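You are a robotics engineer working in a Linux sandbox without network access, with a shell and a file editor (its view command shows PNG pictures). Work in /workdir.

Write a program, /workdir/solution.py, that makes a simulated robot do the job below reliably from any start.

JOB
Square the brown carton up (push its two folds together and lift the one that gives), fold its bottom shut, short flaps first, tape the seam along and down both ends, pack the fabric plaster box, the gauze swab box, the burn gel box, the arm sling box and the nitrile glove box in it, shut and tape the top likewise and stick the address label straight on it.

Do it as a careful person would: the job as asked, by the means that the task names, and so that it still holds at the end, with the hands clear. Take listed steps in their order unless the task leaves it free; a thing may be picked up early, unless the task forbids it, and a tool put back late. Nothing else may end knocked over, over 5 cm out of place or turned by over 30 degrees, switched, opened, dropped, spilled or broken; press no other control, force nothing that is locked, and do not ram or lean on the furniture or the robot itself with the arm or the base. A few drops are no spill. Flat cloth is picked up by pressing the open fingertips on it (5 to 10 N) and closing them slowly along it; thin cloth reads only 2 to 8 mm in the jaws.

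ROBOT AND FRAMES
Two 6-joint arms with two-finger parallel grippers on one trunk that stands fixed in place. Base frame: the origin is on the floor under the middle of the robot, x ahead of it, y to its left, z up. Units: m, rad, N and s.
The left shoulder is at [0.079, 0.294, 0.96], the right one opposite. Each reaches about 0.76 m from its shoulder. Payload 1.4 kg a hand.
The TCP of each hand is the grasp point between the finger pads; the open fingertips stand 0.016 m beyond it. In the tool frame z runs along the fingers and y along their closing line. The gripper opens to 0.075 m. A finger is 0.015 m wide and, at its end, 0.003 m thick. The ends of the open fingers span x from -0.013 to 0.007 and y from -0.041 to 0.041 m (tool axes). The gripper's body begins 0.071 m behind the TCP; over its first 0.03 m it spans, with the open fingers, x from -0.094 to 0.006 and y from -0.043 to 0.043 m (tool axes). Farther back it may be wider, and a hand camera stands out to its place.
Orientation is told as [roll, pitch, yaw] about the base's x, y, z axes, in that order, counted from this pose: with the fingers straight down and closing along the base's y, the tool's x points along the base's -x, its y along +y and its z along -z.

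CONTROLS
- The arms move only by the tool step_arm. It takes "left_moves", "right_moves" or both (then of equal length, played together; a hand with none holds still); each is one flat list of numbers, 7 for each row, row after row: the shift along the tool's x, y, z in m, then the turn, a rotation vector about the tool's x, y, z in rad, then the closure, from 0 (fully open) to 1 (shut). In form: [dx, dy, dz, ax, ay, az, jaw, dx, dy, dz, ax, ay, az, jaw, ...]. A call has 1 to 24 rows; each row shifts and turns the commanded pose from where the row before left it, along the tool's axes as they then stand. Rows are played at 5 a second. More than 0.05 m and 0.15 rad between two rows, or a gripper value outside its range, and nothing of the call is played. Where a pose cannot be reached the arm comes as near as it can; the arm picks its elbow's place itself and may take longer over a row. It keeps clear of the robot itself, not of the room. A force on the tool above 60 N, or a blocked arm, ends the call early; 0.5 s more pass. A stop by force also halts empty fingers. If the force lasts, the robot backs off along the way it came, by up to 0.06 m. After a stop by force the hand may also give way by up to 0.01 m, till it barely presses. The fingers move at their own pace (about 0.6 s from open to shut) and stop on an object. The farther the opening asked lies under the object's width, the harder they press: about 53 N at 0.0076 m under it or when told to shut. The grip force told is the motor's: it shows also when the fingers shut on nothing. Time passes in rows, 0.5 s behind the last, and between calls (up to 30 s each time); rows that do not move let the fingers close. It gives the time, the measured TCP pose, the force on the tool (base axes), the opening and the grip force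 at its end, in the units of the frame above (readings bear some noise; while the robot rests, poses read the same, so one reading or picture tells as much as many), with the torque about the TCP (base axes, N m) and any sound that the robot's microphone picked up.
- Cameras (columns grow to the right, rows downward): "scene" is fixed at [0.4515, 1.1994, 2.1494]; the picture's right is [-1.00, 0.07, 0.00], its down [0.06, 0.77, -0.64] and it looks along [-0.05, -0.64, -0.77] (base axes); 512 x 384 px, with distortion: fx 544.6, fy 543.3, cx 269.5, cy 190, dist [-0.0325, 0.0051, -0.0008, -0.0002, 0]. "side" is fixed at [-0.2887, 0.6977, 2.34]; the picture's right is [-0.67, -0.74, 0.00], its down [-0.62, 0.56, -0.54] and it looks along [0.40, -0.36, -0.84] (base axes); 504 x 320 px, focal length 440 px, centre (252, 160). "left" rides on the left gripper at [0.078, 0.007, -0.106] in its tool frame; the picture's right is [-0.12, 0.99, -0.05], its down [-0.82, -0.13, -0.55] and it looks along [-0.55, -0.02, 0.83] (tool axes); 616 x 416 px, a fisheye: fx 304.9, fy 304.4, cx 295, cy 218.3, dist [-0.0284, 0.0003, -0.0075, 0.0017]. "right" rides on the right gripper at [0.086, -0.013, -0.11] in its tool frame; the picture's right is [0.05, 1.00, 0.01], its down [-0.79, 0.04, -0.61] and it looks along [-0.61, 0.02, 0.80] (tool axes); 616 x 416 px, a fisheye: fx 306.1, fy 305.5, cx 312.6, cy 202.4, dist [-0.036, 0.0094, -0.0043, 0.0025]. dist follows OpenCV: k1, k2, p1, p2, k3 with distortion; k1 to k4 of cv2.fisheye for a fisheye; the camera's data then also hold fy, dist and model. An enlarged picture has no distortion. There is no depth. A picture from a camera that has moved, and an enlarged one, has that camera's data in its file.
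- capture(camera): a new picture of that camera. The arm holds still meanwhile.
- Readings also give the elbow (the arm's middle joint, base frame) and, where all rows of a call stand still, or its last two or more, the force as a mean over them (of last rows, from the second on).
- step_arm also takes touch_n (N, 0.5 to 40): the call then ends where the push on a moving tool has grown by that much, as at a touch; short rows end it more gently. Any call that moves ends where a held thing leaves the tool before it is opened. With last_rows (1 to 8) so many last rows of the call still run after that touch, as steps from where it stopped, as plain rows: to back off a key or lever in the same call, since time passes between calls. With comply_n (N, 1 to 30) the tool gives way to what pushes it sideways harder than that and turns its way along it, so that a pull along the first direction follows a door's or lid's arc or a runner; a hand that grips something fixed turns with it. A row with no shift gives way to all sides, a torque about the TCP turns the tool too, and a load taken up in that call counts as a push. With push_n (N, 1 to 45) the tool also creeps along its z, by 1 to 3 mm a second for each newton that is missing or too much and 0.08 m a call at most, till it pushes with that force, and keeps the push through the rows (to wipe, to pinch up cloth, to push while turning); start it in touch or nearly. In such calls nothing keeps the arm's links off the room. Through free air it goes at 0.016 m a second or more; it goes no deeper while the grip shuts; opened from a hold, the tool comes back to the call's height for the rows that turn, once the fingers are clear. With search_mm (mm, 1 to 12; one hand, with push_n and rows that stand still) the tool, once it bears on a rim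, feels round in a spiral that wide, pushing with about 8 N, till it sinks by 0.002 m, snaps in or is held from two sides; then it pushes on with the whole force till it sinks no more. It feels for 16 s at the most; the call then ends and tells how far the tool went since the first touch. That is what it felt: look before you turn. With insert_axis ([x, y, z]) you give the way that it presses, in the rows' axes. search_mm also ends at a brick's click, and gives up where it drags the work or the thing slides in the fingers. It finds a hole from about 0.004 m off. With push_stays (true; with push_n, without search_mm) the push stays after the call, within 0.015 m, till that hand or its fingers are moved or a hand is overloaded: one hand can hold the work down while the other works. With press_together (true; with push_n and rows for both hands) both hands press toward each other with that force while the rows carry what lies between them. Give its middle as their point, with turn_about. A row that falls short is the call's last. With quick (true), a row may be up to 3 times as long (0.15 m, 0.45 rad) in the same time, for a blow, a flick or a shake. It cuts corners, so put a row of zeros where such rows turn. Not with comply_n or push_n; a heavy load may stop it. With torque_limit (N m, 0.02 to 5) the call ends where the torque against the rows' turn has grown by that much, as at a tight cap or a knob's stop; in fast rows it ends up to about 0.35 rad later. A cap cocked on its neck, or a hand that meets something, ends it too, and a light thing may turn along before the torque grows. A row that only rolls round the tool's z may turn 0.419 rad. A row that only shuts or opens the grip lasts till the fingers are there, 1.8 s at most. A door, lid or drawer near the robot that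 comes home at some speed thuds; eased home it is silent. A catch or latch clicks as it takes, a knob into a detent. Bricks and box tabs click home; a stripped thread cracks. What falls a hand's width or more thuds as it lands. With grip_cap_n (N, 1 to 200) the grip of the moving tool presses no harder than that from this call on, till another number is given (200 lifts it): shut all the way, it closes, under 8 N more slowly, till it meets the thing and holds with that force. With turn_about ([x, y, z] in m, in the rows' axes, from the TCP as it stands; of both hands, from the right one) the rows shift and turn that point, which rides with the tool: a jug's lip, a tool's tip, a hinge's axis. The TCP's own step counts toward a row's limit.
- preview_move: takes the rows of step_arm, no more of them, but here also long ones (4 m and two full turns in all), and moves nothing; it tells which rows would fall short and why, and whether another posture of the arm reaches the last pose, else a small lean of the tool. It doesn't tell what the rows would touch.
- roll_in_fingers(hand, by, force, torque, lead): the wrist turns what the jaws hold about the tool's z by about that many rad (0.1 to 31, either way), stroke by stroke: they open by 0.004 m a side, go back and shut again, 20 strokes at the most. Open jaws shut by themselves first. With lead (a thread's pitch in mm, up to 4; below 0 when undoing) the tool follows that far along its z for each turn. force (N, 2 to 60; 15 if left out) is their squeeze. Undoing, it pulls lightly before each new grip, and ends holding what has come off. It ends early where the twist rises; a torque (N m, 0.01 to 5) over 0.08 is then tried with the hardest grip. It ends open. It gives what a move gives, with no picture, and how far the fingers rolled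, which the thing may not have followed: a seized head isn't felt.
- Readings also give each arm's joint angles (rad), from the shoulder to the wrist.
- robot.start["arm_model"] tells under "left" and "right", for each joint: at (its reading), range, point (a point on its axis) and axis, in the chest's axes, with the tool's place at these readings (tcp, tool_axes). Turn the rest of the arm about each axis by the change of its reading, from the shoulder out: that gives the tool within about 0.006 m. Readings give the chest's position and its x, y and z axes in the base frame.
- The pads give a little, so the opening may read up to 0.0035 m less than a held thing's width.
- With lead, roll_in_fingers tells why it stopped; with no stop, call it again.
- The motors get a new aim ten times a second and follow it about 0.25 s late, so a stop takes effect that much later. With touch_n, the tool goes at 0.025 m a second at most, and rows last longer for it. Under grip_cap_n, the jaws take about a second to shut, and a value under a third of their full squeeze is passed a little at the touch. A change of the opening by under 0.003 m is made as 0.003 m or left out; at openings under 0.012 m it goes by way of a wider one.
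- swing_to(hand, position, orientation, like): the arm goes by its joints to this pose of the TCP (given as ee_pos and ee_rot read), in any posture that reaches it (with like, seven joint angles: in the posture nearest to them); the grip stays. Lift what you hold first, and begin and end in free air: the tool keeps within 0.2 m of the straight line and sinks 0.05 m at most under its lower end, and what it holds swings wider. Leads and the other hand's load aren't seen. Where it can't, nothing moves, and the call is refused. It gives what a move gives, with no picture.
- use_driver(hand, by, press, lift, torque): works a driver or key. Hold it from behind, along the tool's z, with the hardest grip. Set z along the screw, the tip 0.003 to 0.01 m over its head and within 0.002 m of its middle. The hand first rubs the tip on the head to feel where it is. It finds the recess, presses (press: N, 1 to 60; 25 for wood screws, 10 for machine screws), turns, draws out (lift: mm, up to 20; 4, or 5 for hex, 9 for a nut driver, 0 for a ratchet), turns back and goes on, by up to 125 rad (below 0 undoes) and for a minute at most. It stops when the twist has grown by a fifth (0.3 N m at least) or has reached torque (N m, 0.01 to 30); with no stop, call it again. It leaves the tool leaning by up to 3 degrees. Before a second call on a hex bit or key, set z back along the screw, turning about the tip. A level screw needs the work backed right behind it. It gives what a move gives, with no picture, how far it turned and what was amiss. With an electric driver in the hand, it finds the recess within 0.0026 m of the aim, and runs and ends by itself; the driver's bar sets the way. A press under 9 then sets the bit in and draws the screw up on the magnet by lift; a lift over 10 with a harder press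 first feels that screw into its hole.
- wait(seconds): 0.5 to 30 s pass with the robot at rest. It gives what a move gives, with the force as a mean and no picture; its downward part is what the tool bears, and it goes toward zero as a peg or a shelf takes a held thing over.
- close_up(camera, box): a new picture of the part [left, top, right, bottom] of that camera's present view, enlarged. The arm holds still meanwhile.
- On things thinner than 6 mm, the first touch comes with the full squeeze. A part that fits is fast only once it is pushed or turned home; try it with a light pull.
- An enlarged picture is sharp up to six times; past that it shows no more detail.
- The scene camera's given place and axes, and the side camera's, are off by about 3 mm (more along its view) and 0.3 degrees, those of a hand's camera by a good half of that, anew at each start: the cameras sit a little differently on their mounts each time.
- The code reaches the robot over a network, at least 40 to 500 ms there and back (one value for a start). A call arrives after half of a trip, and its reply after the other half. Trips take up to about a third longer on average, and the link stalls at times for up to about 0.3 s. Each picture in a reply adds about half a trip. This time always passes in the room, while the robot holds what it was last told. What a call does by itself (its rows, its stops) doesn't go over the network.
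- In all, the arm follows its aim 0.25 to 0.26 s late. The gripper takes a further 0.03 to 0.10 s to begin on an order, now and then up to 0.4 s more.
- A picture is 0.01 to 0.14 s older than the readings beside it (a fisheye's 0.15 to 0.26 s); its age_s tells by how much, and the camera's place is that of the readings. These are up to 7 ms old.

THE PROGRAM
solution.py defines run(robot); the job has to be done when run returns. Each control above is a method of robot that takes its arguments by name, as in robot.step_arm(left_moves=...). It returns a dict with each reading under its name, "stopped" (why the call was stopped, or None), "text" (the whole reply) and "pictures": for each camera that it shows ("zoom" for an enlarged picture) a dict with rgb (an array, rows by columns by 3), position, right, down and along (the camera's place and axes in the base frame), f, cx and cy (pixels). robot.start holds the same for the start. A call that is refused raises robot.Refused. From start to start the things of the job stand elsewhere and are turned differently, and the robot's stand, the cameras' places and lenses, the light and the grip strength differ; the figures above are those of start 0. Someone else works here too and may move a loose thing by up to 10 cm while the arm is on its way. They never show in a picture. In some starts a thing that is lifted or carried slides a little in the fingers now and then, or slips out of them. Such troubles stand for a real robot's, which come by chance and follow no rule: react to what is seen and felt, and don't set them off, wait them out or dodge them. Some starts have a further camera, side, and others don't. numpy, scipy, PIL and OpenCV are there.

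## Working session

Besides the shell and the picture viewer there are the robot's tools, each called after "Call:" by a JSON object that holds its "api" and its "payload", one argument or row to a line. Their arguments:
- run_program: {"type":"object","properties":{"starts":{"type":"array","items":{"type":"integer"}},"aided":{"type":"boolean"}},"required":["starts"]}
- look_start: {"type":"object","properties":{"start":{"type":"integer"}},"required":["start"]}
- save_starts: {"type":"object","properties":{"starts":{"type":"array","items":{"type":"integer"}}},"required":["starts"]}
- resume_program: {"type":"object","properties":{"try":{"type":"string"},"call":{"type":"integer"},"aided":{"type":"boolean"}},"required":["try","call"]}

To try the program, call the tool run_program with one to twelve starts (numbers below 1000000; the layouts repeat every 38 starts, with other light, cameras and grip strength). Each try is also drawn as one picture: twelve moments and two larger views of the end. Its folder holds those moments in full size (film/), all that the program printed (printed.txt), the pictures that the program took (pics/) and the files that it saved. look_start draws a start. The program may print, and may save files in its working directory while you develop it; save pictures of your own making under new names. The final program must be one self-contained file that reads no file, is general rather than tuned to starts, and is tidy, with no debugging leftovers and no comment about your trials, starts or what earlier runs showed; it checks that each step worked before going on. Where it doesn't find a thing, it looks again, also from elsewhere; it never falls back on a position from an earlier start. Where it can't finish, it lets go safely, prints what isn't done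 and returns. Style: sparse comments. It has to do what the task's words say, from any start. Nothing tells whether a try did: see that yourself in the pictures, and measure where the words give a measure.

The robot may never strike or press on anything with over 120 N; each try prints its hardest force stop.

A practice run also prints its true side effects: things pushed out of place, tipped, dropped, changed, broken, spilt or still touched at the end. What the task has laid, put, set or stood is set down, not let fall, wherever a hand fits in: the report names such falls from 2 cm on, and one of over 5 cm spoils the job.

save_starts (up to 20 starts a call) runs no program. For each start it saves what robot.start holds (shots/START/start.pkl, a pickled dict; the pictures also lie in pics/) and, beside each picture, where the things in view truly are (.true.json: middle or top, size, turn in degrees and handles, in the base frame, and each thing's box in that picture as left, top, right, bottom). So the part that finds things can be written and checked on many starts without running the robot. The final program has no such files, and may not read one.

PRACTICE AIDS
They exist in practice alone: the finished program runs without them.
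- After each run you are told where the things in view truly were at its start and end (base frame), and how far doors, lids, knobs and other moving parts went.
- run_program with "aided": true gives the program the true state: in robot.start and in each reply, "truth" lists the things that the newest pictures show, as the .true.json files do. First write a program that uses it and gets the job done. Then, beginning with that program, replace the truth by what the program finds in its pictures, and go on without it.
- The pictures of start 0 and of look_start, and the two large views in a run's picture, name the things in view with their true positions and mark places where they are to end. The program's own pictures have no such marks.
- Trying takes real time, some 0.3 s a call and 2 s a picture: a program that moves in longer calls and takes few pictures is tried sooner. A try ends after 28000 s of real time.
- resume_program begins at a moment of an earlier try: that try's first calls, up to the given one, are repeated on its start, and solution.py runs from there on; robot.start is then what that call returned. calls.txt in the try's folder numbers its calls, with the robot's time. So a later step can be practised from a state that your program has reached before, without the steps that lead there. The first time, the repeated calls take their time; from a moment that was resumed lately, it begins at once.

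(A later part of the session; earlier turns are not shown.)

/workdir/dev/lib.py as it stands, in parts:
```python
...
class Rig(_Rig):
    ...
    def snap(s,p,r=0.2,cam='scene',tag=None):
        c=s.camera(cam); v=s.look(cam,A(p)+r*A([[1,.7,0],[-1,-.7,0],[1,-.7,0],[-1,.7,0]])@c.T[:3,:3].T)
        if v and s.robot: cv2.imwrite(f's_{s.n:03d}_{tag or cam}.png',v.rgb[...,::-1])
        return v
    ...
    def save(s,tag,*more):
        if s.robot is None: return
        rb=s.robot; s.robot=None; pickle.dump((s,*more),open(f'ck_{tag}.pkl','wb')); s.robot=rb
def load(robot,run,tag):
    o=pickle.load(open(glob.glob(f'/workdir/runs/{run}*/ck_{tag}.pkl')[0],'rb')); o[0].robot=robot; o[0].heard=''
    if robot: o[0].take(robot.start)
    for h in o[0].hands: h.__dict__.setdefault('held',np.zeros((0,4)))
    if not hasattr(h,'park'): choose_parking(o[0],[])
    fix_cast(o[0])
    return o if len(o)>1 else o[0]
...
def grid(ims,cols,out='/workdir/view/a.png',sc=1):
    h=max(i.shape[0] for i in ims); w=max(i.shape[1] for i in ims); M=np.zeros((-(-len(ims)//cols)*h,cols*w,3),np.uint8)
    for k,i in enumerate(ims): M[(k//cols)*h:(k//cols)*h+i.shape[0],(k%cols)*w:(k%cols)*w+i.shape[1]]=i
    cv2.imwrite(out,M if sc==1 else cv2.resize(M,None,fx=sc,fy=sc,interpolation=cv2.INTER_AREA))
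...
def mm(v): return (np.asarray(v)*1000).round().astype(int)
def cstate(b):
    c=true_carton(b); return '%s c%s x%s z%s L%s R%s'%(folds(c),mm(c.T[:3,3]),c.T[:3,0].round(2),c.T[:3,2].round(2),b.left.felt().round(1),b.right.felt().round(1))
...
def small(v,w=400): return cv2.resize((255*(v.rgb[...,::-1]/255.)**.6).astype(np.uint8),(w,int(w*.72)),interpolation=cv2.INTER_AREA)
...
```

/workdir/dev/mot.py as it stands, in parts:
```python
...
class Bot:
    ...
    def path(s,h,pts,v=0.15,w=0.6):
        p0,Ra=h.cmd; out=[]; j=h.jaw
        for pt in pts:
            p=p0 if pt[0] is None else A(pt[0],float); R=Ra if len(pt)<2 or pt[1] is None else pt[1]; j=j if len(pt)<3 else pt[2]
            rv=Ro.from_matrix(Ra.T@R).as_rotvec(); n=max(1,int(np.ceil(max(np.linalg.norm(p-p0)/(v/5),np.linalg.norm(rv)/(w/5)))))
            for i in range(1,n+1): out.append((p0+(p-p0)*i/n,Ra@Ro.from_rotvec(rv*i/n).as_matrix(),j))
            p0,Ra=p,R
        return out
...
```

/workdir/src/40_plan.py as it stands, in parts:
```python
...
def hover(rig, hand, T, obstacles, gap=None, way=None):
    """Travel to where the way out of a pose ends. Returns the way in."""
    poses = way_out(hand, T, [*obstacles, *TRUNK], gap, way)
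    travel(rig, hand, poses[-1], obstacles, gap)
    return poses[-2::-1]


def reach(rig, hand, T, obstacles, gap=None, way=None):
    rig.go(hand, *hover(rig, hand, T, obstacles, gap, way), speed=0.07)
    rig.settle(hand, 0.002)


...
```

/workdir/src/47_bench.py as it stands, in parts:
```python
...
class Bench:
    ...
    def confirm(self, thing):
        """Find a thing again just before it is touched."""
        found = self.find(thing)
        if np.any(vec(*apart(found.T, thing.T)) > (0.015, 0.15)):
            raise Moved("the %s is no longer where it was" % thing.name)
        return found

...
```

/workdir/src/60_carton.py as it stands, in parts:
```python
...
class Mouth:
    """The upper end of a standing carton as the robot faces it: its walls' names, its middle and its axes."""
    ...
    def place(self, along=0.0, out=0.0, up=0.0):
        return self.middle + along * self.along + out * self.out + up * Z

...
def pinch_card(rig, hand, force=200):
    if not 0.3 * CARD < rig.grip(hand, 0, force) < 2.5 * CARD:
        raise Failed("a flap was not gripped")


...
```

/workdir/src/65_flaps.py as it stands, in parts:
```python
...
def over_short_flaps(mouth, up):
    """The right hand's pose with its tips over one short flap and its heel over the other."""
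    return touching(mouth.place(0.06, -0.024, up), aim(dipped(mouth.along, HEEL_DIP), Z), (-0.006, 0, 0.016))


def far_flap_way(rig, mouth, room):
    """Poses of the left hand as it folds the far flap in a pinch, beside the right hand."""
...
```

```bash
cd /workdir && cat src/85_layout.py src/90_run.py dev/main.py; cat dev/lib.py
```

```text
# ---------------------------------------------------------------- sharing out the table

def crowded(grounds, zone, things):
    """For each level frame, how many of the things lie in a zone that is built over it."""
    return sum(clearance(placed(inv(grounds) @ thing.T, thing.balls()), [zone]) < 0.004 for thing in things)


class Layout:
    """Where the carton is to stand for each piece of work, and where the gun lies meanwhile."""

    def __init__(self, rig, bench):
        self.rig, self.bench, self.home = rig, bench, None
        self.fixed = bench.room(Carton, GUN, *BOXES)
        self.folding, self.taping = {}, {}
        bench.zones = []
        for end in (BOTTOM, TOP):
            mouth = Mouth(standing(Carton(pose()).folded(BOTTOM, **dict.fromkeys(WALLS, FLAT * (end == TOP))), pose(), end))
            self.taping[end] = self.place_taping(Mouth(mouth.folded(FLAT, FLAT, FLAT)))
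            self.folding[end] = self.place_folding(mouth, self.taping[end])
        self.squaring = self.place_squaring()
        self.keep_squaring_free()
        self.rest = self.place_gun()

    def place(self, balls, liking, check, reach):
        zone = Block(pose(), 2 * vec(HALF_WIDTH + 0.025, HALF + reach, 0.06))
        middle = self.bench.carton.folds_at().mean(axis=0)
        ground = choose_ground(self.bench, balls, self.fixed, lambda grounds: liking(grounds) + 8 * np.abs(grounds[:, 1, 3] - middle[1])
                               + crowded(grounds, zone, self.bench.boxes), check, "work on the carton")
        self.bench.zones.append((Carton.name, replace(zone, T=ground)))
        return ground

    def place_taping(self, mouth):
        left, right = self.rig.hands
        stations = gun_stations(mouth)

        def liking(grounds):
            T = grounds[:, None] @ stations @ GUN.holds()[0][0]
            holding = unease(left, grounds @ touching(mouth.place(0.03, 0.01, 0.05), flap_holding_axes(mouth)), [], None)
            on_gun = crowded(grounds, Block(pose(), 2 * vec(HALF_WIDTH, HALF, 0.1)), [self.bench.gun]) * (mouth.end == TOP)
            yaw_lacks = rad(35) + 3 * (grounds[:, 1, 3] + 0.05) - np.arcsin(grounds[:, 1, 0])
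            return (unease(right, T, [], None).max(axis=1) + unease(right, T[:, 5], TRUNK, 0.02, 0.03) + 2 * holding
                    + 3 * on_gun + 8 * np.maximum(yaw_lacks, 0))

        def check(ground):
            check_taping(self.rig, Mouth(mouth.moved_to(ground)), self.fixed)
            return ground

        balls = np.vstack([carton_balls(mouth.carton), *placed(stations[[0, 5]], GUN.balls())])
        return self.place(balls, liking, check, 0.08 if mouth.end == TOP else 0.025)

    def place_folding(self, mouth, taping):
        errors = np.array([nudged(pose(), error) for error in ((0, 0, 0, 0), (0.012, 0.012, 0, -0.1), (0.012, -0.012, 0, 0.1))])

        def liking(grounds):
            holding = unease(self.rig.right, grounds[:, None] @ errors @ over_short_flaps(mouth, 0.02), [], None)
            return holding[:, 0] + np.minimum(holding[:, 1:], 4).sum(axis=1) + 15 * effort(grounds, taping)

        def check(ground):
            hold = check_flaps(self.rig, Mouth(mouth.moved_to(ground)), self.fixed)
            drag = between(ground, taping, (0.5, 1)) @ inv(ground) @ hold
            return feasible(ground, unease(self.rig.left, drag, self.fixed + TRUNK, CARD).max(), "draw the carton along")

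        return self.place(carton_balls(mouth.carton), liking, check, 0.035)

    def place_squaring(self):
        """The flat carton, shifted as little as will let it be squared and stood up."""
        flat = self.bench.carton
        for along, away in sorted(product((0, 0.03, 0.06, 0.09), (0, 0.03, 0.05)), key=sum):
            carton = replace(flat, T=flat.T @ pose((along, 0, away)))
            stages = opening_stages(replace(carton, T=carton.T @ pose((-0.004, 0, -0.006))))
            lying = replace(stages[-1], shear=FLAT)
            if (all(fold_way(hand, stages, self.fixed)[2] < 100 for hand in self.rig.hands)
                    and passes(rolling_way, self.rig, lying, standing(lying, self.folding[BOTTOM], BOTTOM), self.fixed)):
                return carton
        return flat

    def keep_squaring_free(self):
        stages = opening_stages(self.squaring)
        zones = eased(self.bench.carton.blocks() + self.squaring.blocks(), -0.01)
        for hand in self.rig.hands:
            plans = [fold_way(hand, stages, room) for room in (self.bench.room(Carton, GUN), self.fixed)]
            way, gap, _ = plans[0] if plans[0][-1] < plans[1][-1] + 1.5 else plans[1]
            balls = np.vstack(placed(np.array(way), tool_balls(gap)))
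            zones.append(Cluster(balls[balls[:, 2] - balls[:, 3] < self.bench.table + 0.065] + (0, 0, 0, 0.008)))
        self.bench.zones += [("squaring", zone) for zone in zones]

    def place_gun(self):
        rig, bench, gun = self.rig, self.bench, self.bench.gun
        loose = [box for box in bench.boxes if grasp_costs(rig, box, box.T, bench.room(box)).min() < 100]
        first = grasp_costs(rig, gun, gun.T, bench.room(GUN, Carton))
        then = np.full(first.shape, 25.0)
        then[1, 0] = 0
        place, _, cost = find_place(rig, bench, gun, first, then, bench.room(GUN, *loose) + bench.kept_free(gun), loose)
        feasible(None, cost, "turn the tape gun round")
        bench.zones += [(GUN.name, block) for block in eased(replace(gun, T=place).blocks(), -0.012)]
        bench.zones.append((GUN.name, Block(place @ pose((-0.05, -0.017, 0)), vec(0.08, 0.11, 0.05))))
        return place

    def make_room(self):
        """Move the boxes that are in the way, as far as they can be moved now."""
        rig, bench = self.rig, self.bench
        mouth = Mouth(standing(Carton(pose()).folded(BOTTOM, **dict.fromkeys(WALLS, FLAT)), self.folding[TOP], TOP))
        for _, name in product(range(2), [box.name for box in bench.boxes]):
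            box = bench.things[name]
            if clearance(placed(box.T[None], box.balls()), bench.kept_free(box))[0] < 0.004:
                then = np.min([packing_costs(rig, box, mouth, slot, [])[1].min(axis=0) for slot in QUARTERS], axis=0)
                passes(put_aside, rig, bench, box, np.minimum(then, then.min() + 5))

    def ready_gun(self):
        """Lay the gun out of the way, turned so that it can be taken for taping."""
        rig, bench = self.rig, self.bench
        costs = grasp_costs(rig, GUN, self.rest, bench.room(GUN))
        hand = rig.hands[fetch(rig, bench, GUN, feasible(costs, costs.min(), "lay down the tape gun"))[0]]
        if self.home is None:
            self.home = hand.thing.T
        lay(rig, bench, hand, self.rest)

    def return_gun(self):
        rig, bench = self.rig, self.bench
        offs = np.array(list(product((0, -0.014, 0.014), (0, -0.014, 0.014), (0,), (0, -0.2, 0.2))))
        places = np.array([nudged(self.home, off) for off in offs])
        bench.zones = []
        for _ in range(3):
            costs = grasp_costs(rig, GUN, places, bench.room(GUN)) + norm(offs * (100, 100, 0, 7))[:, None, None]
            costs[clearance(placed(places, GUN.balls()), bench.others(GUN)) < 0.008] = 1e4
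            if costs.min() < 100:
                return bring(rig, bench, GUN, places, costs)
            start = Mouth(bench.find(bench.carton)).ground()
            home = eased(replace(GUN, T=self.home).blocks(), -0.01) + [Block(self.home @ pose(-0.1 * X), vec(0.2, 0.13, 0.2))]
            slide(rig, bench, lambda grounds: 25 * effort(grounds, start), home)
        raise Failed("the tape gun's place is not free")


# ---------------------------------------------------------------- the job

def steps_of(rig, bench, layout):
    """The job's steps, each with its words."""
    def square_up():
        if bench.carton.shear < rad(10):
            shift_flat(rig, bench, layout.squaring.T[:3, 3])
        square(rig, bench)
        bench.zones = [(user, zone) for user, zone in bench.zones if user != "squaring"]

    def shutting(end, word):
        return [("fold the %s's short flaps" % word, lambda: (stand(rig, bench, layout.folding[end], end), fold_short_flaps(rig, bench))),
                ("fold the %s's long flaps" % word, lambda: fold_long_flaps(rig, bench, layout.taping[end])),
                ("tape the " + word, lambda: tape_seam(rig, bench))]

    return [("make room", layout.make_room), ("lay the tape gun ready", layout.ready_gun), ("make room", layout.make_room),
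            ("square the carton", square_up), ("make room", layout.make_room),
            ("stand the carton up", lambda: stand(rig, bench, layout.folding[BOTTOM], BOTTOM)), *shutting(BOTTOM, "bottom"),
            ("make room", layout.make_room), ("turn the carton over", lambda: stand(rig, bench, layout.folding[TOP], TOP)),
            *[("pack the boxes", lambda: pack_one(rig, bench))] * len(BOXES), *shutting(TOP, "top"),
            ("stick the label on", lambda: stick_label(rig, bench)), ("press the label down", lambda: press_label(rig, bench)),
            ("put the tape gun back", layout.return_gun), ("take the hands away", lambda: stand_clear(rig, bench))]


def persist(rig, bench, step):
    """Do a step; after a mishap let go, look at the table again and try anew."""
    mishaps = 0
    while True:
        try:
            if mishaps:
                bench.find(bench.carton, spread=doubt(0.014, 0.1, 0.1, 0.1))
                bench.review()
            return step()
        except Failed as trouble:
            mishaps += 0.5 if isinstance(trouble, Moved) else 1
            print("trouble:", trouble)
            let_go(rig, bench)
            if mishaps >= 3:
                raise


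def run(robot):
    rig, undone = Rig(robot), ["the whole job"]
    try:
        bench = Bench(rig, *survey(rig))
        persist(rig, bench, lambda: bring_within_reach(rig, bench))
        steps = steps_of(rig, bench, Layout(rig, bench))
        undone = [words for words, _ in steps]
        for _, step in steps:
            persist(rig, bench, step)
            undone.pop(0)
        print("The job is done.")
    except (Failed, robot.Refused) as trouble:
        print("Stopped, because %s. Not done: %s." % (trouble, ", ".join(dict.fromkeys(undone))))
from lib import *
import lib
TN={'tape gun':'red tape gun','label feeder':'address label'}
LAST=[]
lib.DEBUG=lambda w,views,thing,found,support,share: LAST.append((views,thing,found,support,share))
def err(a,c):
    d=mm((a.T-c.T)[:3,3]); r=np.degrees(log(a.T[:3,:3]@c.T[:3,:3].T)).round().astype(int)
    return '%d,%d,%d/%d'%(*d,r[2])+('(%d,%d)'%tuple(r[:2]) if np.abs(r[:2]).max()>1 else '')
_glance=Bench.glance
def glance(s,*guesses,spread=None):
    b=s.rig; b.fresh=[]; KEEP[0]=1; LAST.clear(); t0=time.process_time()
    r=_glance(s,*guesses,spread=spread); KEEP[0]=0
    views,_,f,sup,sh=next((x for x in LAST if x[2] is r),LAST[-1]); txt=''
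    if isinstance(f,Carton):
        txt=folds(f)
        if sum(n.endswith('flap') for n in set(b.fresh))>=2:
            c=true_carton(b,False); txt+=' ERR '+err(f,c)+' sh%d '%np.degrees(c.shear)+' '.join('%s%s=%d'%(n[0],'bt'[e>0],np.degrees(a)) for (n,e),a in c.folds.items() if abs(a-f.folds.get((n,e),0))>.09 and any(n in x and ('top' if e>0 else 'bottom') in x for x in b.fresh))
    elif TN.get(f.name,f.name) in b.fresh:
        t=b.T[TN.get(f.name,f.name)]; txt='ERR %s/%d tilt%s'%(mm(f.T[:3,3]-t['centre']),np.degrees(wrap(yaw_of(f.T[:,0])-rad(t['yaw']),FLAT)),t.get('tilt'))
    say(b.n,'SEE' if r else 'MISS',f.name[:7],callers().replace('find:','').split('<',1)[-1] if 'find:' in callers()[:5] else callers().rsplit('<',1)[0],''.join(v.name[:2] for v in views),'%d/%d'%(sup*100,sh*100),'d',err(f,guesses[0]),txt)
    os.makedirs('fit',exist_ok=True)
    if views: grid([overlay(v,f.shape(),360,s.others(f)) for v in views],4,'fit/%d.jpg'%b.n); pickle.dump(([lean(v) for v in views],guesses,spread,s.others(f),f),open('fit/%d.pkl'%b.n,'wb'))
    return r
def lean(v):
    import copy; v=copy.copy(v); v.__dict__.pop('tones',None); return v
Bench.glance=glance
_let=lib.let_go
def let_go(b,w):
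    e=sys.exception(); say(b.n,'TROUBLE',e,where(e)); print(' ',b.n,where(e)[:70]); b.snap(w.carton.T[:3,3],.35); _let(b,w)
lib.let_go=let_go
_roll=Strip.roll
def roll(s,*a): n=s.rig.n; ok=_roll(s,*a); say(s.rig.n,'roll',a[0],ok,s.rig.n-n,'calls off',mm(s.off)); return ok
Strip.roll=roll
def main(robot,resume=None,upto=99):
    t0=time.time(); words='survey'; k0=0
    try:
        if resume: k0=resume[1]; b,w,lay=load(robot,resume[0],str(k0))
        else:
            b=Rig(robot); views,P=survey(b); b.save('cal'); pickle.dump(([lean(v) for v in views],P),open('views.pkl','wb')); w=Bench(b,views,P); del views; LAST.clear()
        if k0==0: persist(b,w,lambda:bring_within_reach(b,w)); lay=Layout(b,w)
        say('layout',*[gs(T) for T in (lay.folding[-1],lay.taping[-1],lay.folding[1],lay.taping[1],lay.rest)])
        for k,(words,step) in list(enumerate(steps_of(b,w,lay)))[k0:]:
            b.save(str(k),w,lay); say('== %d %s call %d t=%d real %d cpu %d'%(k,words,b.n,b.t,time.time()-t0,time.process_time()),*NOTES); NOTES.clear()
            if k>=upto: break
            persist(b,w,step)
        import resource; print('DONE',b.n,'calls',round(time.time()-t0),'s',resource.getrusage(0).ru_maxrss>>10,'MB')
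    except Failed as e: print('FAILED',words,b.n,e,where(e)); say('FAILED',e,where(e),tried(),*NOTES)
import glob, os, pickle, time, sys, json
for _f in sorted(glob.glob('/workdir/src/[0-9]*.py')): exec(compile(open(_f).read(),_f,'exec'))
np.set_printoptions(precision=3,suppress=True,linewidth=200)
A=np.array; NOTES=[]; KEEP=[0]
import warnings; warnings.filterwarnings('ignore','Optimal rotation')
def say(*a):
    with open('log.txt','a') as f: print(*a,file=f)
def callers(f=None):
    f=f or sys._getframe(1); out=[]
    while f:
        if '/src/' in f.f_code.co_filename and '20_' not in f.f_code.co_filename and '90_' not in f.f_code.co_filename: out.append('%s:%d'%(f.f_code.co_name,f.f_lineno))
        f=f.f_back
    return '<'.join(out[:3])
def where(e):
    import traceback; return '<'.join('%s:%d'%(t.name,t.lineno) for t in traceback.extract_tb(e.__traceback__)[::-1] if '/src/' in t.filename and t.name not in('feasible','move','go','<lambda>'))
_Rig=Rig
class Rig(_Rig):
    def __init__(s,robot):
        s.n=0; s.T={}; s.fresh=[]; s.t=0; s.take(robot.start); super().__init__(robot)
    def take(s,r):
        s.t=r.get('t',s.t)
        if r.get('truth'):
            s.fresh=s.fresh*KEEP[0]+[t['name'] for t in r['truth']]
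            s.T.update({t['name'].replace('brown carton ',''):t for t in r['truth']})
        for k in r:
            if 'heard' in k and r[k]!='rip': say(s.n,'SOUND',r[k])
    def look(s,name,points=None): return super().look(name,points) if s.robot else s.camera(name)
    def call(s,name,**k):
        if s.robot is None:
            s.n+=1
            for h in s.hands:
                if name=='swing_to' and k['hand']==h.name: h.order=pose(k['position']+h.shift,Rotation.from_euler('xyz',k['orientation']).as_matrix()@DOWN)
                if h.name+'_moves' in k: h.gap=max((1-k[h.name+'_moves'][-1])*OPEN_WIDTH,h.thing.size[1] if isinstance(h.thing,(Box,Gun)) else 0)
            s.heard='rip snap'; return {'stopped':None,'text':''}
        try: r=super().call(name,**k)
        except s.robot.Refused as e: say(s.n,'refused',name,e); raise
        s.n+=1; s.take(r)
        s.line=[s.n,name,callers(),r.get('heard') or '']+[l for l in r.get('text','').split('\n') if name=='step_arm' and not l.startswith(('left_','right_','t:','chest','heard','truth')) and 'joints allow' not in l]
        if s.line[4:]: say(s.n,'TEXT',callers(),*[l.replace('out of reach, approached as far as the arm can','OOR')[:170] for l in s.line[4:]])
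        if name!='step_arm': s.who()
        if 't' in r: s.last={a:b for a,b in r.items() if a not in('pictures','truth')}
        if r['stopped']: say(s.n,'stopped',r['stopped'],callers())
        if TR and name=='step_arm' and s.n>=TR['after']:
            n=s.n; txt=TR['fn']() if TR['fn'] else ''
            for cam in TR['cams']:
                c=s.camera(cam); p=TR['p']() if callable(TR['p']) else TR['p']
                v=s.look(cam,A(p)+TR['r']*A([[1,.7,0],[-1,-.7,0],[1,-.7,0],[-1,.7,0]])@c.T[:3,:3].T) if cam in s.fixed else s.look(cam)
                im=cv2.resize((255*(v.rgb[...,::-1]/255.)**.7).astype(np.uint8),(TR['w'],TR['w']*3//4),interpolation=cv2.INTER_AREA); cv2.putText(im,str(n),(2,12),0,.45,(0,255,255),1); TR['ims'].append(im)
            if txt: print(n,txt)
            globals()['MOST_ROWS']=TR['rows']
            if len(TR['ims'])>=TR['most']: untrace(); raise Failed('trace done')
        return r
    def move(s,ways,*a_,**k):
        for h,w in ways.items():
            q,m=h.joints(A([a.T if isinstance(a,Aim) else a for a in w]))
            if m.min()<-0.005: NOTES.append('limit %s %s J%d %.2f'%(h.name[0],callers(),np.minimum(q-LOW,HIGH-q)[m.argmin()].argmin()+1,m.min()))
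        try: super().move(ways,*a_,**k); s.ideal()
        finally: s.robot and s.who(*ways)
    def who(s,*hs):
        with open('who.txt','a') as f: print(*s.line,*['%s%s g%.1f F%s e%s'%(h.name[0],mm(h.T[:3,3]),h.gap*1000,h.felt(h.goal.point).round(1),mm(h.miss)) for h in hs],file=f)
    def grip(s,h,gap,force=200):
        g=super().grip(h,gap,force); f=sys._getframe(1)
        return g if s.robot else CARD if f.f_code.co_name=='pinch_card' else f.f_locals['thing'].size[1] if f.f_code.co_name=='take' else g
    def swing(s,h,T): r=super().swing(h,T); s.ideal(); return r
    def ideal(s):
        for h in s.hands*(s.robot is None):
            q=h.joints(h.goal.T)[0]; h.q=h.joints(h.order)[0]-h.heading*h.stiction+(h.weight(q)-h.torques(q,h.goal.point,h.goal.push))/STIFFNESS; h.told=h.tool(h.q)
    def snap(s,p,r=0.2,cam='scene',tag=None):
        c=s.camera(cam); v=s.look(cam,A(p)+r*A([[1,.7,0],[-1,-.7,0],[1,-.7,0],[-1,.7,0]])@c.T[:3,:3].T)
        if v and s.robot: cv2.imwrite(f's_{s.n:03d}_{tag or cam}.png',v.rgb[...,::-1])
        return v
    def ang(s):
        return ' '.join(''.join(w[0] for w in n.split()[:2])+'=%d'%t['now'] for n,t in sorted(s.T.items()) if 'now' in t and t['name'] in s.fresh)
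    def save(s,tag,*more):
        if s.robot is None: return
        rb=s.robot; s.robot=None; pickle.dump((s,*more),open(f'ck_{tag}.pkl','wb')); s.robot=rb
def load(robot,run,tag):
    o=pickle.load(open(glob.glob(f'/workdir/runs/{run}*/ck_{tag}.pkl')[0],'rb')); o[0].robot=robot; o[0].heard=''
    if robot: o[0].take(robot.start)
    for h in o[0].hands: h.__dict__.setdefault('held',np.zeros((0,4)))
    if not hasattr(h,'park'): choose_parking(o[0],[])
    fix_cast(o[0])
    return o if len(o)>1 else o[0]
def tpose(t): return pose(t['centre'],turn(Z,rad(t['yaw'])))
def wire(im,v,T,size,col=(0,255,255),sc=1):
    c=A(list(product((-.5,.5),repeat=3)))
    for i in range(8):
        for j in range(i):
            if np.abs(c[i]-c[j]).sum()==1:
                uv=v.pixels(at(T,np.linspace(c[i],c[j],6)*size)); cv2.polylines(im,[(((uv+.5)*sc-.5)*8).astype(np.int32)],False,col,1,cv2.LINE_AA,3)
def grid(ims,cols,out='/workdir/view/a.png',sc=1):
    h=max(i.shape[0] for i in ims); w=max(i.shape[1] for i in ims); M=np.zeros((-(-len(ims)//cols)*h,cols*w,3),np.uint8)
    for k,i in enumerate(ims): M[(k//cols)*h:(k//cols)*h+i.shape[0],(k%cols)*w:(k%cols)*w+i.shape[1]]=i
    cv2.imwrite(out,M if sc==1 else cv2.resize(M,None,fx=sc,fy=sc,interpolation=cv2.INTER_AREA))
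def ortho(v,T,x0,x1,y0,y1,res=0.0005,step=0.02):
    xs=np.arange(x0,x1,res); ys=np.arange(y1,y0,-res); P=np.stack([*np.meshgrid(xs,ys),np.zeros((len(ys),len(xs)))],-1)
    uv=v.pixels(at(T,P)).astype(np.float32); im=cv2.remap(v.rgb[...,::-1],uv[...,0],uv[...,1],cv2.INTER_LINEAR)
    im=(255*(im/255.)**0.6).astype(np.uint8)
    if step:
        for x in np.arange(np.ceil(x0/step),x1/step)*step:
            cv2.putText(im,'%d'%round(x*1000),(int((x-x0)/res)-10,10),0,0.35,(0,255,255),1)
            for y in np.arange(np.ceil(y0/step),y1/step)*step: cv2.circle(im,(round((x-x0)/res),round((y1-y)/res)),1,(0,255,255),-1)
        for y in np.arange(np.ceil(y0/step),y1/step)*step: cv2.putText(im,'%d'%round(y*1000),(0,int((y1-y)/res)+4),0,0.35,(0,255,255),1)
    return im
BOXN=['fabric plaster box','gauze swab box','burn gel box','arm sling box','nitrile glove box']
def true_carton(b,look=True):
    P={}
    if look and b.robot is None: return b.lastc
    if look:
        p=getattr(b,'lastc',None); p=A(b.T['brown carton']['centre']) if p is None else p.T[:3,3]
        for cam in b.fixed:
            b.fresh=[]; b.look(cam,p+0.25*A([[1,.7,0],[-1,-.7,0],[1,-.7,0],[-1,.7,0]])@b.fixed[cam].T[:3,:3].T); P.update({n:t for n,t in b.T.items() if t['name'] in b.fresh})
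        for cam in (*b.fixed,'left','right'):
            if sum(n.endswith('flap') for n in P)<3: b.fresh=[]; b.look(cam); P.update({n:t for n,t in b.T.items() if t['name'] in b.fresh})
        if sum(n.endswith('flap') for n in P)<2: print('  no truth'); return b.lastc
    else: P={n:t for n,t in b.T.items() if t['name'] in b.fresh}
    sh=[t['now'] if n[0]!='b' else 180-t['now'] for n,t in P.items() if n.endswith('wall')]
    c=Carton(np.eye(4),rad(sh[0]) if sh else np.pi/2); a=[];w=[]
    for n,t in b.T.items():
        if n.endswith('flap'): c.folds[n.split()[0],TOP if 'top' in n else BOTTOM]=rad(t['now'])
    for n,t in P.items():
        if n=='brown carton': a.append(c.wall('front')[0][:3,3]); w.append(t['centre'])
        elif n.endswith('wall'): a.append(c.wall(n.split()[0])[0][:3,3]); w.append(t['centre'])
        elif n.endswith('flap'):
            F=c.flap(n.split()[0],TOP if 'top' in n else BOTTOM)[0]; a+=[F[:3,3],at(F,(0,0,FLAP/2))]; w+=[t['pivot'],t['centre']]
    a,w=A(a),A(w); Rm,e=Rotation.align_vectors(w-w.mean(0),a-a.mean(0)); Rm=Rm.as_matrix()
    c.T=pose(w.mean(0)-Rm@a.mean(0),Rm)
    if e/np.sqrt(len(a))>0.002: say('  true_carton resid %.3f'%(e/np.sqrt(len(a))))
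    b.lastc=c
    return c
def folds(c): return 'sh=%d '%np.degrees(c.shear)+' '.join('%s%s=%d'%(n[0],'bt'[e>0],np.degrees(a)) for (n,e),a in sorted(c.folds.items(),key=lambda k:k[0][::-1]) if abs(a)>0.04)
def draw_balls(v,balls,gam=0.55):
    im=(255*(v.rgb[...,::-1]/255.)**gam).astype(np.uint8); m=np.zeros(im.shape[:2],np.uint8)
    for p in balls:
        d=(p[:3]-v.T[:3,3])@v.T[:3,2]
        if d>0.03: cv2.circle(m,tuple((v.pixels(p[:3])*8).astype(int)),int(8*v.f[0]*p[3]/d),1,-1,8,3)
    cv2.drawContours(im,cv2.findContours(m,cv2.RETR_EXTERNAL,1)[0],-1,(0,255,255),1); return im
TR={}
def trace(p,r=0.3,cams=('scene',),fn=None,rows=24,w=320,after=0,most=99):
    TR.update(p=p,r=r,cams=cams,fn=fn,w=w,after=after,rows=rows,most=most); TR.setdefault('ims',[]); globals()['MOST_ROWS']=24 if after else rows
def untrace(cols=5):
    if TR.get('ims'): grid(TR['ims'],cols); grid(TR['ims'],cols,'trace.png')
    TR.clear(); globals()['MOST_ROWS']=24
def mm(v): return (np.asarray(v)*1000).round().astype(int)
def cstate(b):
    c=true_carton(b); return '%s c%s x%s z%s L%s R%s'%(folds(c),mm(c.T[:3,3]),c.T[:3,0].round(2),c.T[:3,2].round(2),b.left.felt().round(1),b.right.felt().round(1))
def here(): return int(os.getcwd().split('start')[-1])
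def why(h,way,obs,gap=None):
    out=[]
    for k,T in enumerate(way):
        o=obs[k] if isinstance(obs[0],list) else obs
        q,m=h.joints(T); B=h.balls(q,gap); d=[(x.distance(B[:,:3])-B[:,3]) for x in o]; i=int(np.argmin([x.min() for x in d]))
        out.append('z%s J%d:%.2f o%d/b%d:%d'%(T[:3,2].round(1),np.minimum(q-LOW,HIGH-q).argmin()+1,m,i,d[i].argmin(),d[i].min()*1000))
    print(h.name,' | '.join(out))
def look_from(b,h,eye,p,obs):
    cams=pose(eye,aim(p-eye,Z)@turn(Z,np.arange(24)*np.pi/12)); T=cams@inv(h.mount)
    cost=unease(h,T,obs+TRUNK+[b.other(h).obstacle()],None)
    if cost.min()<100: travel(b,h,T[cost.argmin()],obs); return True
    print('  cannot look from',eye)
def small(v,w=400): return cv2.resize((255*(v.rgb[...,::-1]/255.)**.6).astype(np.uint8),(w,int(w*.72)),interpolation=cv2.INTER_AREA)
def overlay(v,parts,w=400,hid=(),gam=.6):
    sc=w/v.rgb.shape[1]; im=cv2.resize((255*(v.rgb[...,::-1]/255.)**gam).astype(np.uint8),None,fx=sc,fy=sc,interpolation=cv2.INTER_AREA)
    if parts:
        e=np.vstack([p.edges() for p in parts])[:,:3]; e=e[v.sees(e,[*parts,*hid])]
        for u in v.pixels(e): cv2.circle(im,tuple((((u+.5)*sc-.5)*8).astype(int)),8,(0,255,255),-1,cv2.LINE_AA,3)
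    return im
def fix_cast(b,views=()):
    for n in (*b.fixed,'left','right'):
        c=b.fixed.get(n) or getattr(b,n).lens
        if not hasattr(c,'cast'):
            c.cast=np.zeros(3); c.arms=[]; T=c.T; c.T=c.told
            g=np.vstack([h.balls(h.joints(h.lens.told@inv(h.mount))[0],.075) for h in b.hands]); g=g[g[:,3]>.009,:3]
            c.cast=np.median(c.tones_at(c.pixels(g[c.sees(g)])),0)*(0,1,1); c.T=T
        for v in views:
            if v.name==n: v.cast=c.cast
DEBUG=None
class Fake: pass
class IdealBench(Bench):
    def __init__(s,st,jitter=None):
        d=pickle.load(open('/workdir/dev/benches.pkl','rb'))[st]; r=Fake(); r.start=pickle.load(open(f'/workdir/shots/{st}/start.pkl','rb')); s.rig=Rig(r); s.rig.robot=None
        J=np.eye(4) if jitter is None else jitter
        s.things={}; s.zones=[]; s.packed={}; s.table=d['table']; s.set_table(replace(TABLE,T=J@d['top']))
        for t in [Carton(np.eye(4),rad(2)),LEAFLET,FEEDER,GUN,*BOXES]:
            T,size=d['things'][t.name]; t=replace(t,T=J@T)
            s.note(replace(t,coloured=[Block(pose(),size)]) if isinstance(t,Box) else t)
        for h in s.rig.hands: s.rig.swing(h,h.park)
    def peek(s,t): return []
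    def glance(s,t,*a,spread=None): return t
    def seek(s,t,*a,spread=None): return s.note(t)
    def review(s): pass
def gs(T): return '%d,%d,%d'%(*(T[:2,3]*100).round(),round(np.degrees(yaw_of(T[:,0]))))
_choose=choose_ground; TRIED=[]
def choose_ground(bench,balls,room,liking,check,what):
    TRIED.clear()
    def chk(g):
        try: return check(g)
        except NoRoom as e: TRIED.append((gs(g),where(e).split('<')[0])); raise
    return _choose(bench,balls,room,liking,chk,what)
def tried():
    d={}
    for g,w in TRIED: d.setdefault(w,[]).append(g)
    return ' '.join('%s x%d [%s]'%(w,len(v),' '.join(v[:3])) for w,v in d.items())
def plan_view(w,title='',zones=True,extra=()):
    im=np.full((250,420,3),255,np.uint8); f=lambda P:np.c_[190-P[:,1]*270,255-P[:,0]*270].astype(np.int32)
    def blk(b,col):
        if isinstance(b,Cluster): [cv2.circle(im,tuple(map(int,f(p[None])[0])),int(p[3]*270),col,1) for p in b.balls[::3]]
        else: cv2.polylines(im,[cv2.convexHull(f(b.edges()[:,:3] if isinstance(b,Drum) else b.corners))],True,col,1)
    for u,z in w.zones*zones: blk(z,(200,230,200))
    for b in (w.top,TRUNK[0]): blk(b,(0,0,0))
    for t in w.things.values():
        for b in t.blocks(): blk(b,(255,0,0) if isinstance(t,Box) else (0,0,255) if isinstance(t,Gun) else (60,110,160))
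        if isinstance(t,Box): cv2.putText(im,t.name[0],tuple(map(int,f(t.T[None,:3,3])[0]+(-4,4))),0,.4,(0,0,0))
    for b in extra: blk(b,(255,0,255))
    for h in w.rig.hands: cv2.circle(im,tuple(map(int,f(h.base[None])[0])),5,(0,0,0),-1); cv2.circle(im,tuple(map(int,f(h.base[None])[0])),int(.6*270),(200,200,200),1)
    cv2.putText(im,str(title),(2,14),0,.5,(0,0,0)); return im
```

```bash
cd /workdir; grep -n "leant" runs/087_start57/log.txt runs/087_start71/log.txt runs/087_start45/log.txt runs/087_start38/log.txt runs/083_start30/log.txt| cut -c1-200
```

```text
runs/087_start57/log.txt:23:230 TEXT fold_long_flaps:111 the right forearm leant on something, up to 30 N
runs/087_start57/log.txt:24:231 TEXT withdraw:173<fold_long_flaps:113 the right forearm leant on something, up to 28 N
runs/087_start57/log.txt:74:651 TEXT fold_long_flaps:111 the right forearm leant on something, up to 27 N
runs/087_start71/log.txt:86:754 TEXT fold_long_flaps:111 the right forearm leant on something, up to 19 N
```

```bash
cd /workdir && sed -n 15,34p runs/087_start57/log.txt | cut -c1-220; dev/who 087_start57 226 232 | cut -c1-200; sed -n 72,90p runs/087_start57/log.txt | cut -c1-220
```

```text
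== 5 stand the carton up call 167 t=258 real 312 cpu 53
172 SEE carton confirm:172<stand_up:171 scsi 52/77 d 0,0,0/0 sh=87  ERR -3,2,2/0 sh87 
188 SEE carton stand_up:182<stand:207 scsi 46/76 d 9,10,0/0 sh=85 bb=-4 ERR -4,3,1/0 sh84 
== 6 fold the bottom's short flaps call 188 t=304 real 349 cpu 56
198 SEE carton confirm:172<fold_short_flaps:43 scsi 46/77 d 1,0,0/0 sh=84 bb=-4 ft=2 ERR -3,3,1/0 sh84 
217 SEE carton fold_short_flaps:51 scsi 51/77 d 0,0,0/0 sh=88 bb=-2 lb=79 rb=91 ft=2 ERR -4,0,1/0 sh87 
== 7 fold the bottom's long flaps call 217 t=364 real 396 cpu 59
221 SEE carton confirm:172<fold_long_flaps:106 scle 47/50 d -1,-1,1/0 sh=88 fb=-2 lb=78 rb=90 ft=3 ERR -5,-1,2/0 sh87 
230 TEXT fold_long_flaps:111 the right forearm leant on something, up to 30 N
231 TEXT withdraw:173<fold_long_flaps:113 the right forearm leant on something, up to 28 N
233 SEE carton fold_long_flaps:115 scle 44/57 d 9,-1,0/3 sh=89 bb=-4 fb=44 lb=88 rb=86 ERR -5,-4,-1/0 sh89 
257 SEE carton fold_long_flaps:128 scle 46/55 d -6,0,1/-2 sh=90 bb=48 fb=42 lb=92 rb=89 ERR -3,0,0/0 sh90 
265 SEE carton fold_long_flaps:137 scsi 52/75 d -1,1,0/0 sh=89 bb=50 fb=38 lb=86 rb=80 ERR -4,1,1/0 sh89 
== 8 tape the bottom call 265 t=456 real 500 cpu 61
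269 SEE tape gu confirm:172<take:41 scri 54/80 d -7,-7,0/0 ERR [-4 -2  2]/0 tilt0
283 SEE tape gu see_held:181 sc 45/55 d -1,-1,3/0 ERR [-3  1 -1]/-2 tilt90
291 SEE carton confirm:172<hold_long_flaps:128 scsi 52/76 d 0,-1,0/0 sh=89 bb=49 fb=38 lb=85 rb=80 ERR -4,0,1/0 sh89 rb=91
301 SEE carton hold_long_flaps:131 scsi 51/82 d -1,-1,0/0 sh=89 bb=90 fb=89 lb=90 rb=89 ERR -4,0,2/0 sh89 
310 roll 0 True 8 calls off [ 2 -3  0]
321 roll 1 True 10 calls off [ 2 -3  2]
227 travel:139 r[319 -54 993] g0.0 F[-0.1 0.8 -1. ] e[-1 -1 3]
228 reach:167 r[296 -58 971] g0.0 F[-0.4 0.4 -0.4] e[0 0 0]
229 fold_long_flaps:110 r[295 -58 925] g0.0 F[-0.1 1. 0.8] e[1 -1 1]
230 fold_long_flaps:111 the right forearm leant on something, up to 30 N l[350 11 975] g11.2 F[6.5 -3.4 1.5] e[-16 -9 -15]
231 withdraw:173 the right forearm leant on something, up to 28 N r[305 -58 1033] g0.0 F[-0. -0.2 -0.1] e[-1 0 1]
== 17 fold the top's long flaps call 636 t=1086 real 1160 cpu 94
640 SEE carton confirm:172<fold_long_flaps:106 scle 54/44 d 0,0,1/0 sh=89 bb=89 fb=90 lb=89 rb=90 bt=-3 lt=80 rt=75 ERR -4,0,1/0 sh89 
651 TEXT fold_long_flaps:111 the right forearm leant on something, up to 27 N
654 SEE carton fold_long_flaps:115 scle 52/49 d 9,2,0/5 sh=88 bb=89 fb=90 lb=89 rb=90 bt=-5 ft=43 lt=84 rt=86 ERR -5,-1,0/0 sh89 
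654 TROUBLE there is no room to fold the near flap edge_way:66<fold_long_flaps:116<persist:35
664 SEE carton 168 scsi 49/74 d -12,1,0/6 sh=89 bb=89 fb=90 lb=90 rb=90 bt=-3 ft=33 lt=82 rt=81 ERR -4,-1,0/0 sh89 
673 SEE carton confirm:172<fold_long_flaps:106 scle 50/47 d 0,1,1/0 sh=89 bb=89 fb=90 lb=90 rb=90 bt=-3 ft=32 lt=82 rt=81 ERR -4,0,1/0 sh89 ft=22
679 TROUBLE a flap was not gripped pinch_card:187<fold_long_flaps:108<persist:35
688 SEE carton 168 scsi 57/75 d -8,-8,0/2 sh=89 bb=89 fb=90 lb=90 rb=90 bt=-3 ft=21 lt=83 rt=81 ERR -4,0,1/0 sh89 
692 TROUBLE there is no room to take hold of the far flap far_flap_way:87<fold_long_flaps:104<persist:35
FAILED there is no room to take hold of the far flap far_flap_way:87<fold_long_flaps:104<persist:35 
```

```bash
cd /workdir && cat > solution.py <<'E'
import os,sys
for k in ("OMP_NUM_THREADS","OPENBLAS_NUM_THREADS"): os.environ[k]="1"
sys.path.insert(0,"/workdir/dev")
from main import *
def run(robot):
    b,w,lay=load(robot,"087_start57","7"); rig,bench=b,w
    left, right = rig.hands
    mouth, room = Mouth(bench.carton), bench.room(Carton)
    way = far_flap_way(rig, mouth, room)
    hover(rig, left, way[0], bench.room(), 0.05)
    bench.confirm(mouth.carton)
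    reach(rig, left, way[0], bench.room(), 0.05)
    pinch_card(rig, left)
    reach(rig, right, over_short_flaps(mouth, 0.035), bench.room(), 0, way=Z)
    rig.go(right, Aim(over_short_flaps(mouth, -0.011), 0, -1.5 * Z), speed=0.04)
    b.save('heel',w,lay,way); print('heel',b.n)
    ims=[]
    def show():
        print(b.n,cstate(b),round(left.gap*1000,1),mm(left.miss))
        for cam in b.fixed:
            v=b.snap(mouth.place(-.03,0,0.03),.2,cam); ims.append(small(v,500))
    show()
    for T in way[1:4]:
        rig.go(left, Aim(T, 0, -3 * Z), speed=0.05, spin=0.3); show()
    grid(ims[::2]+ims[1::2],4)
E
```

```text
(no output)
```

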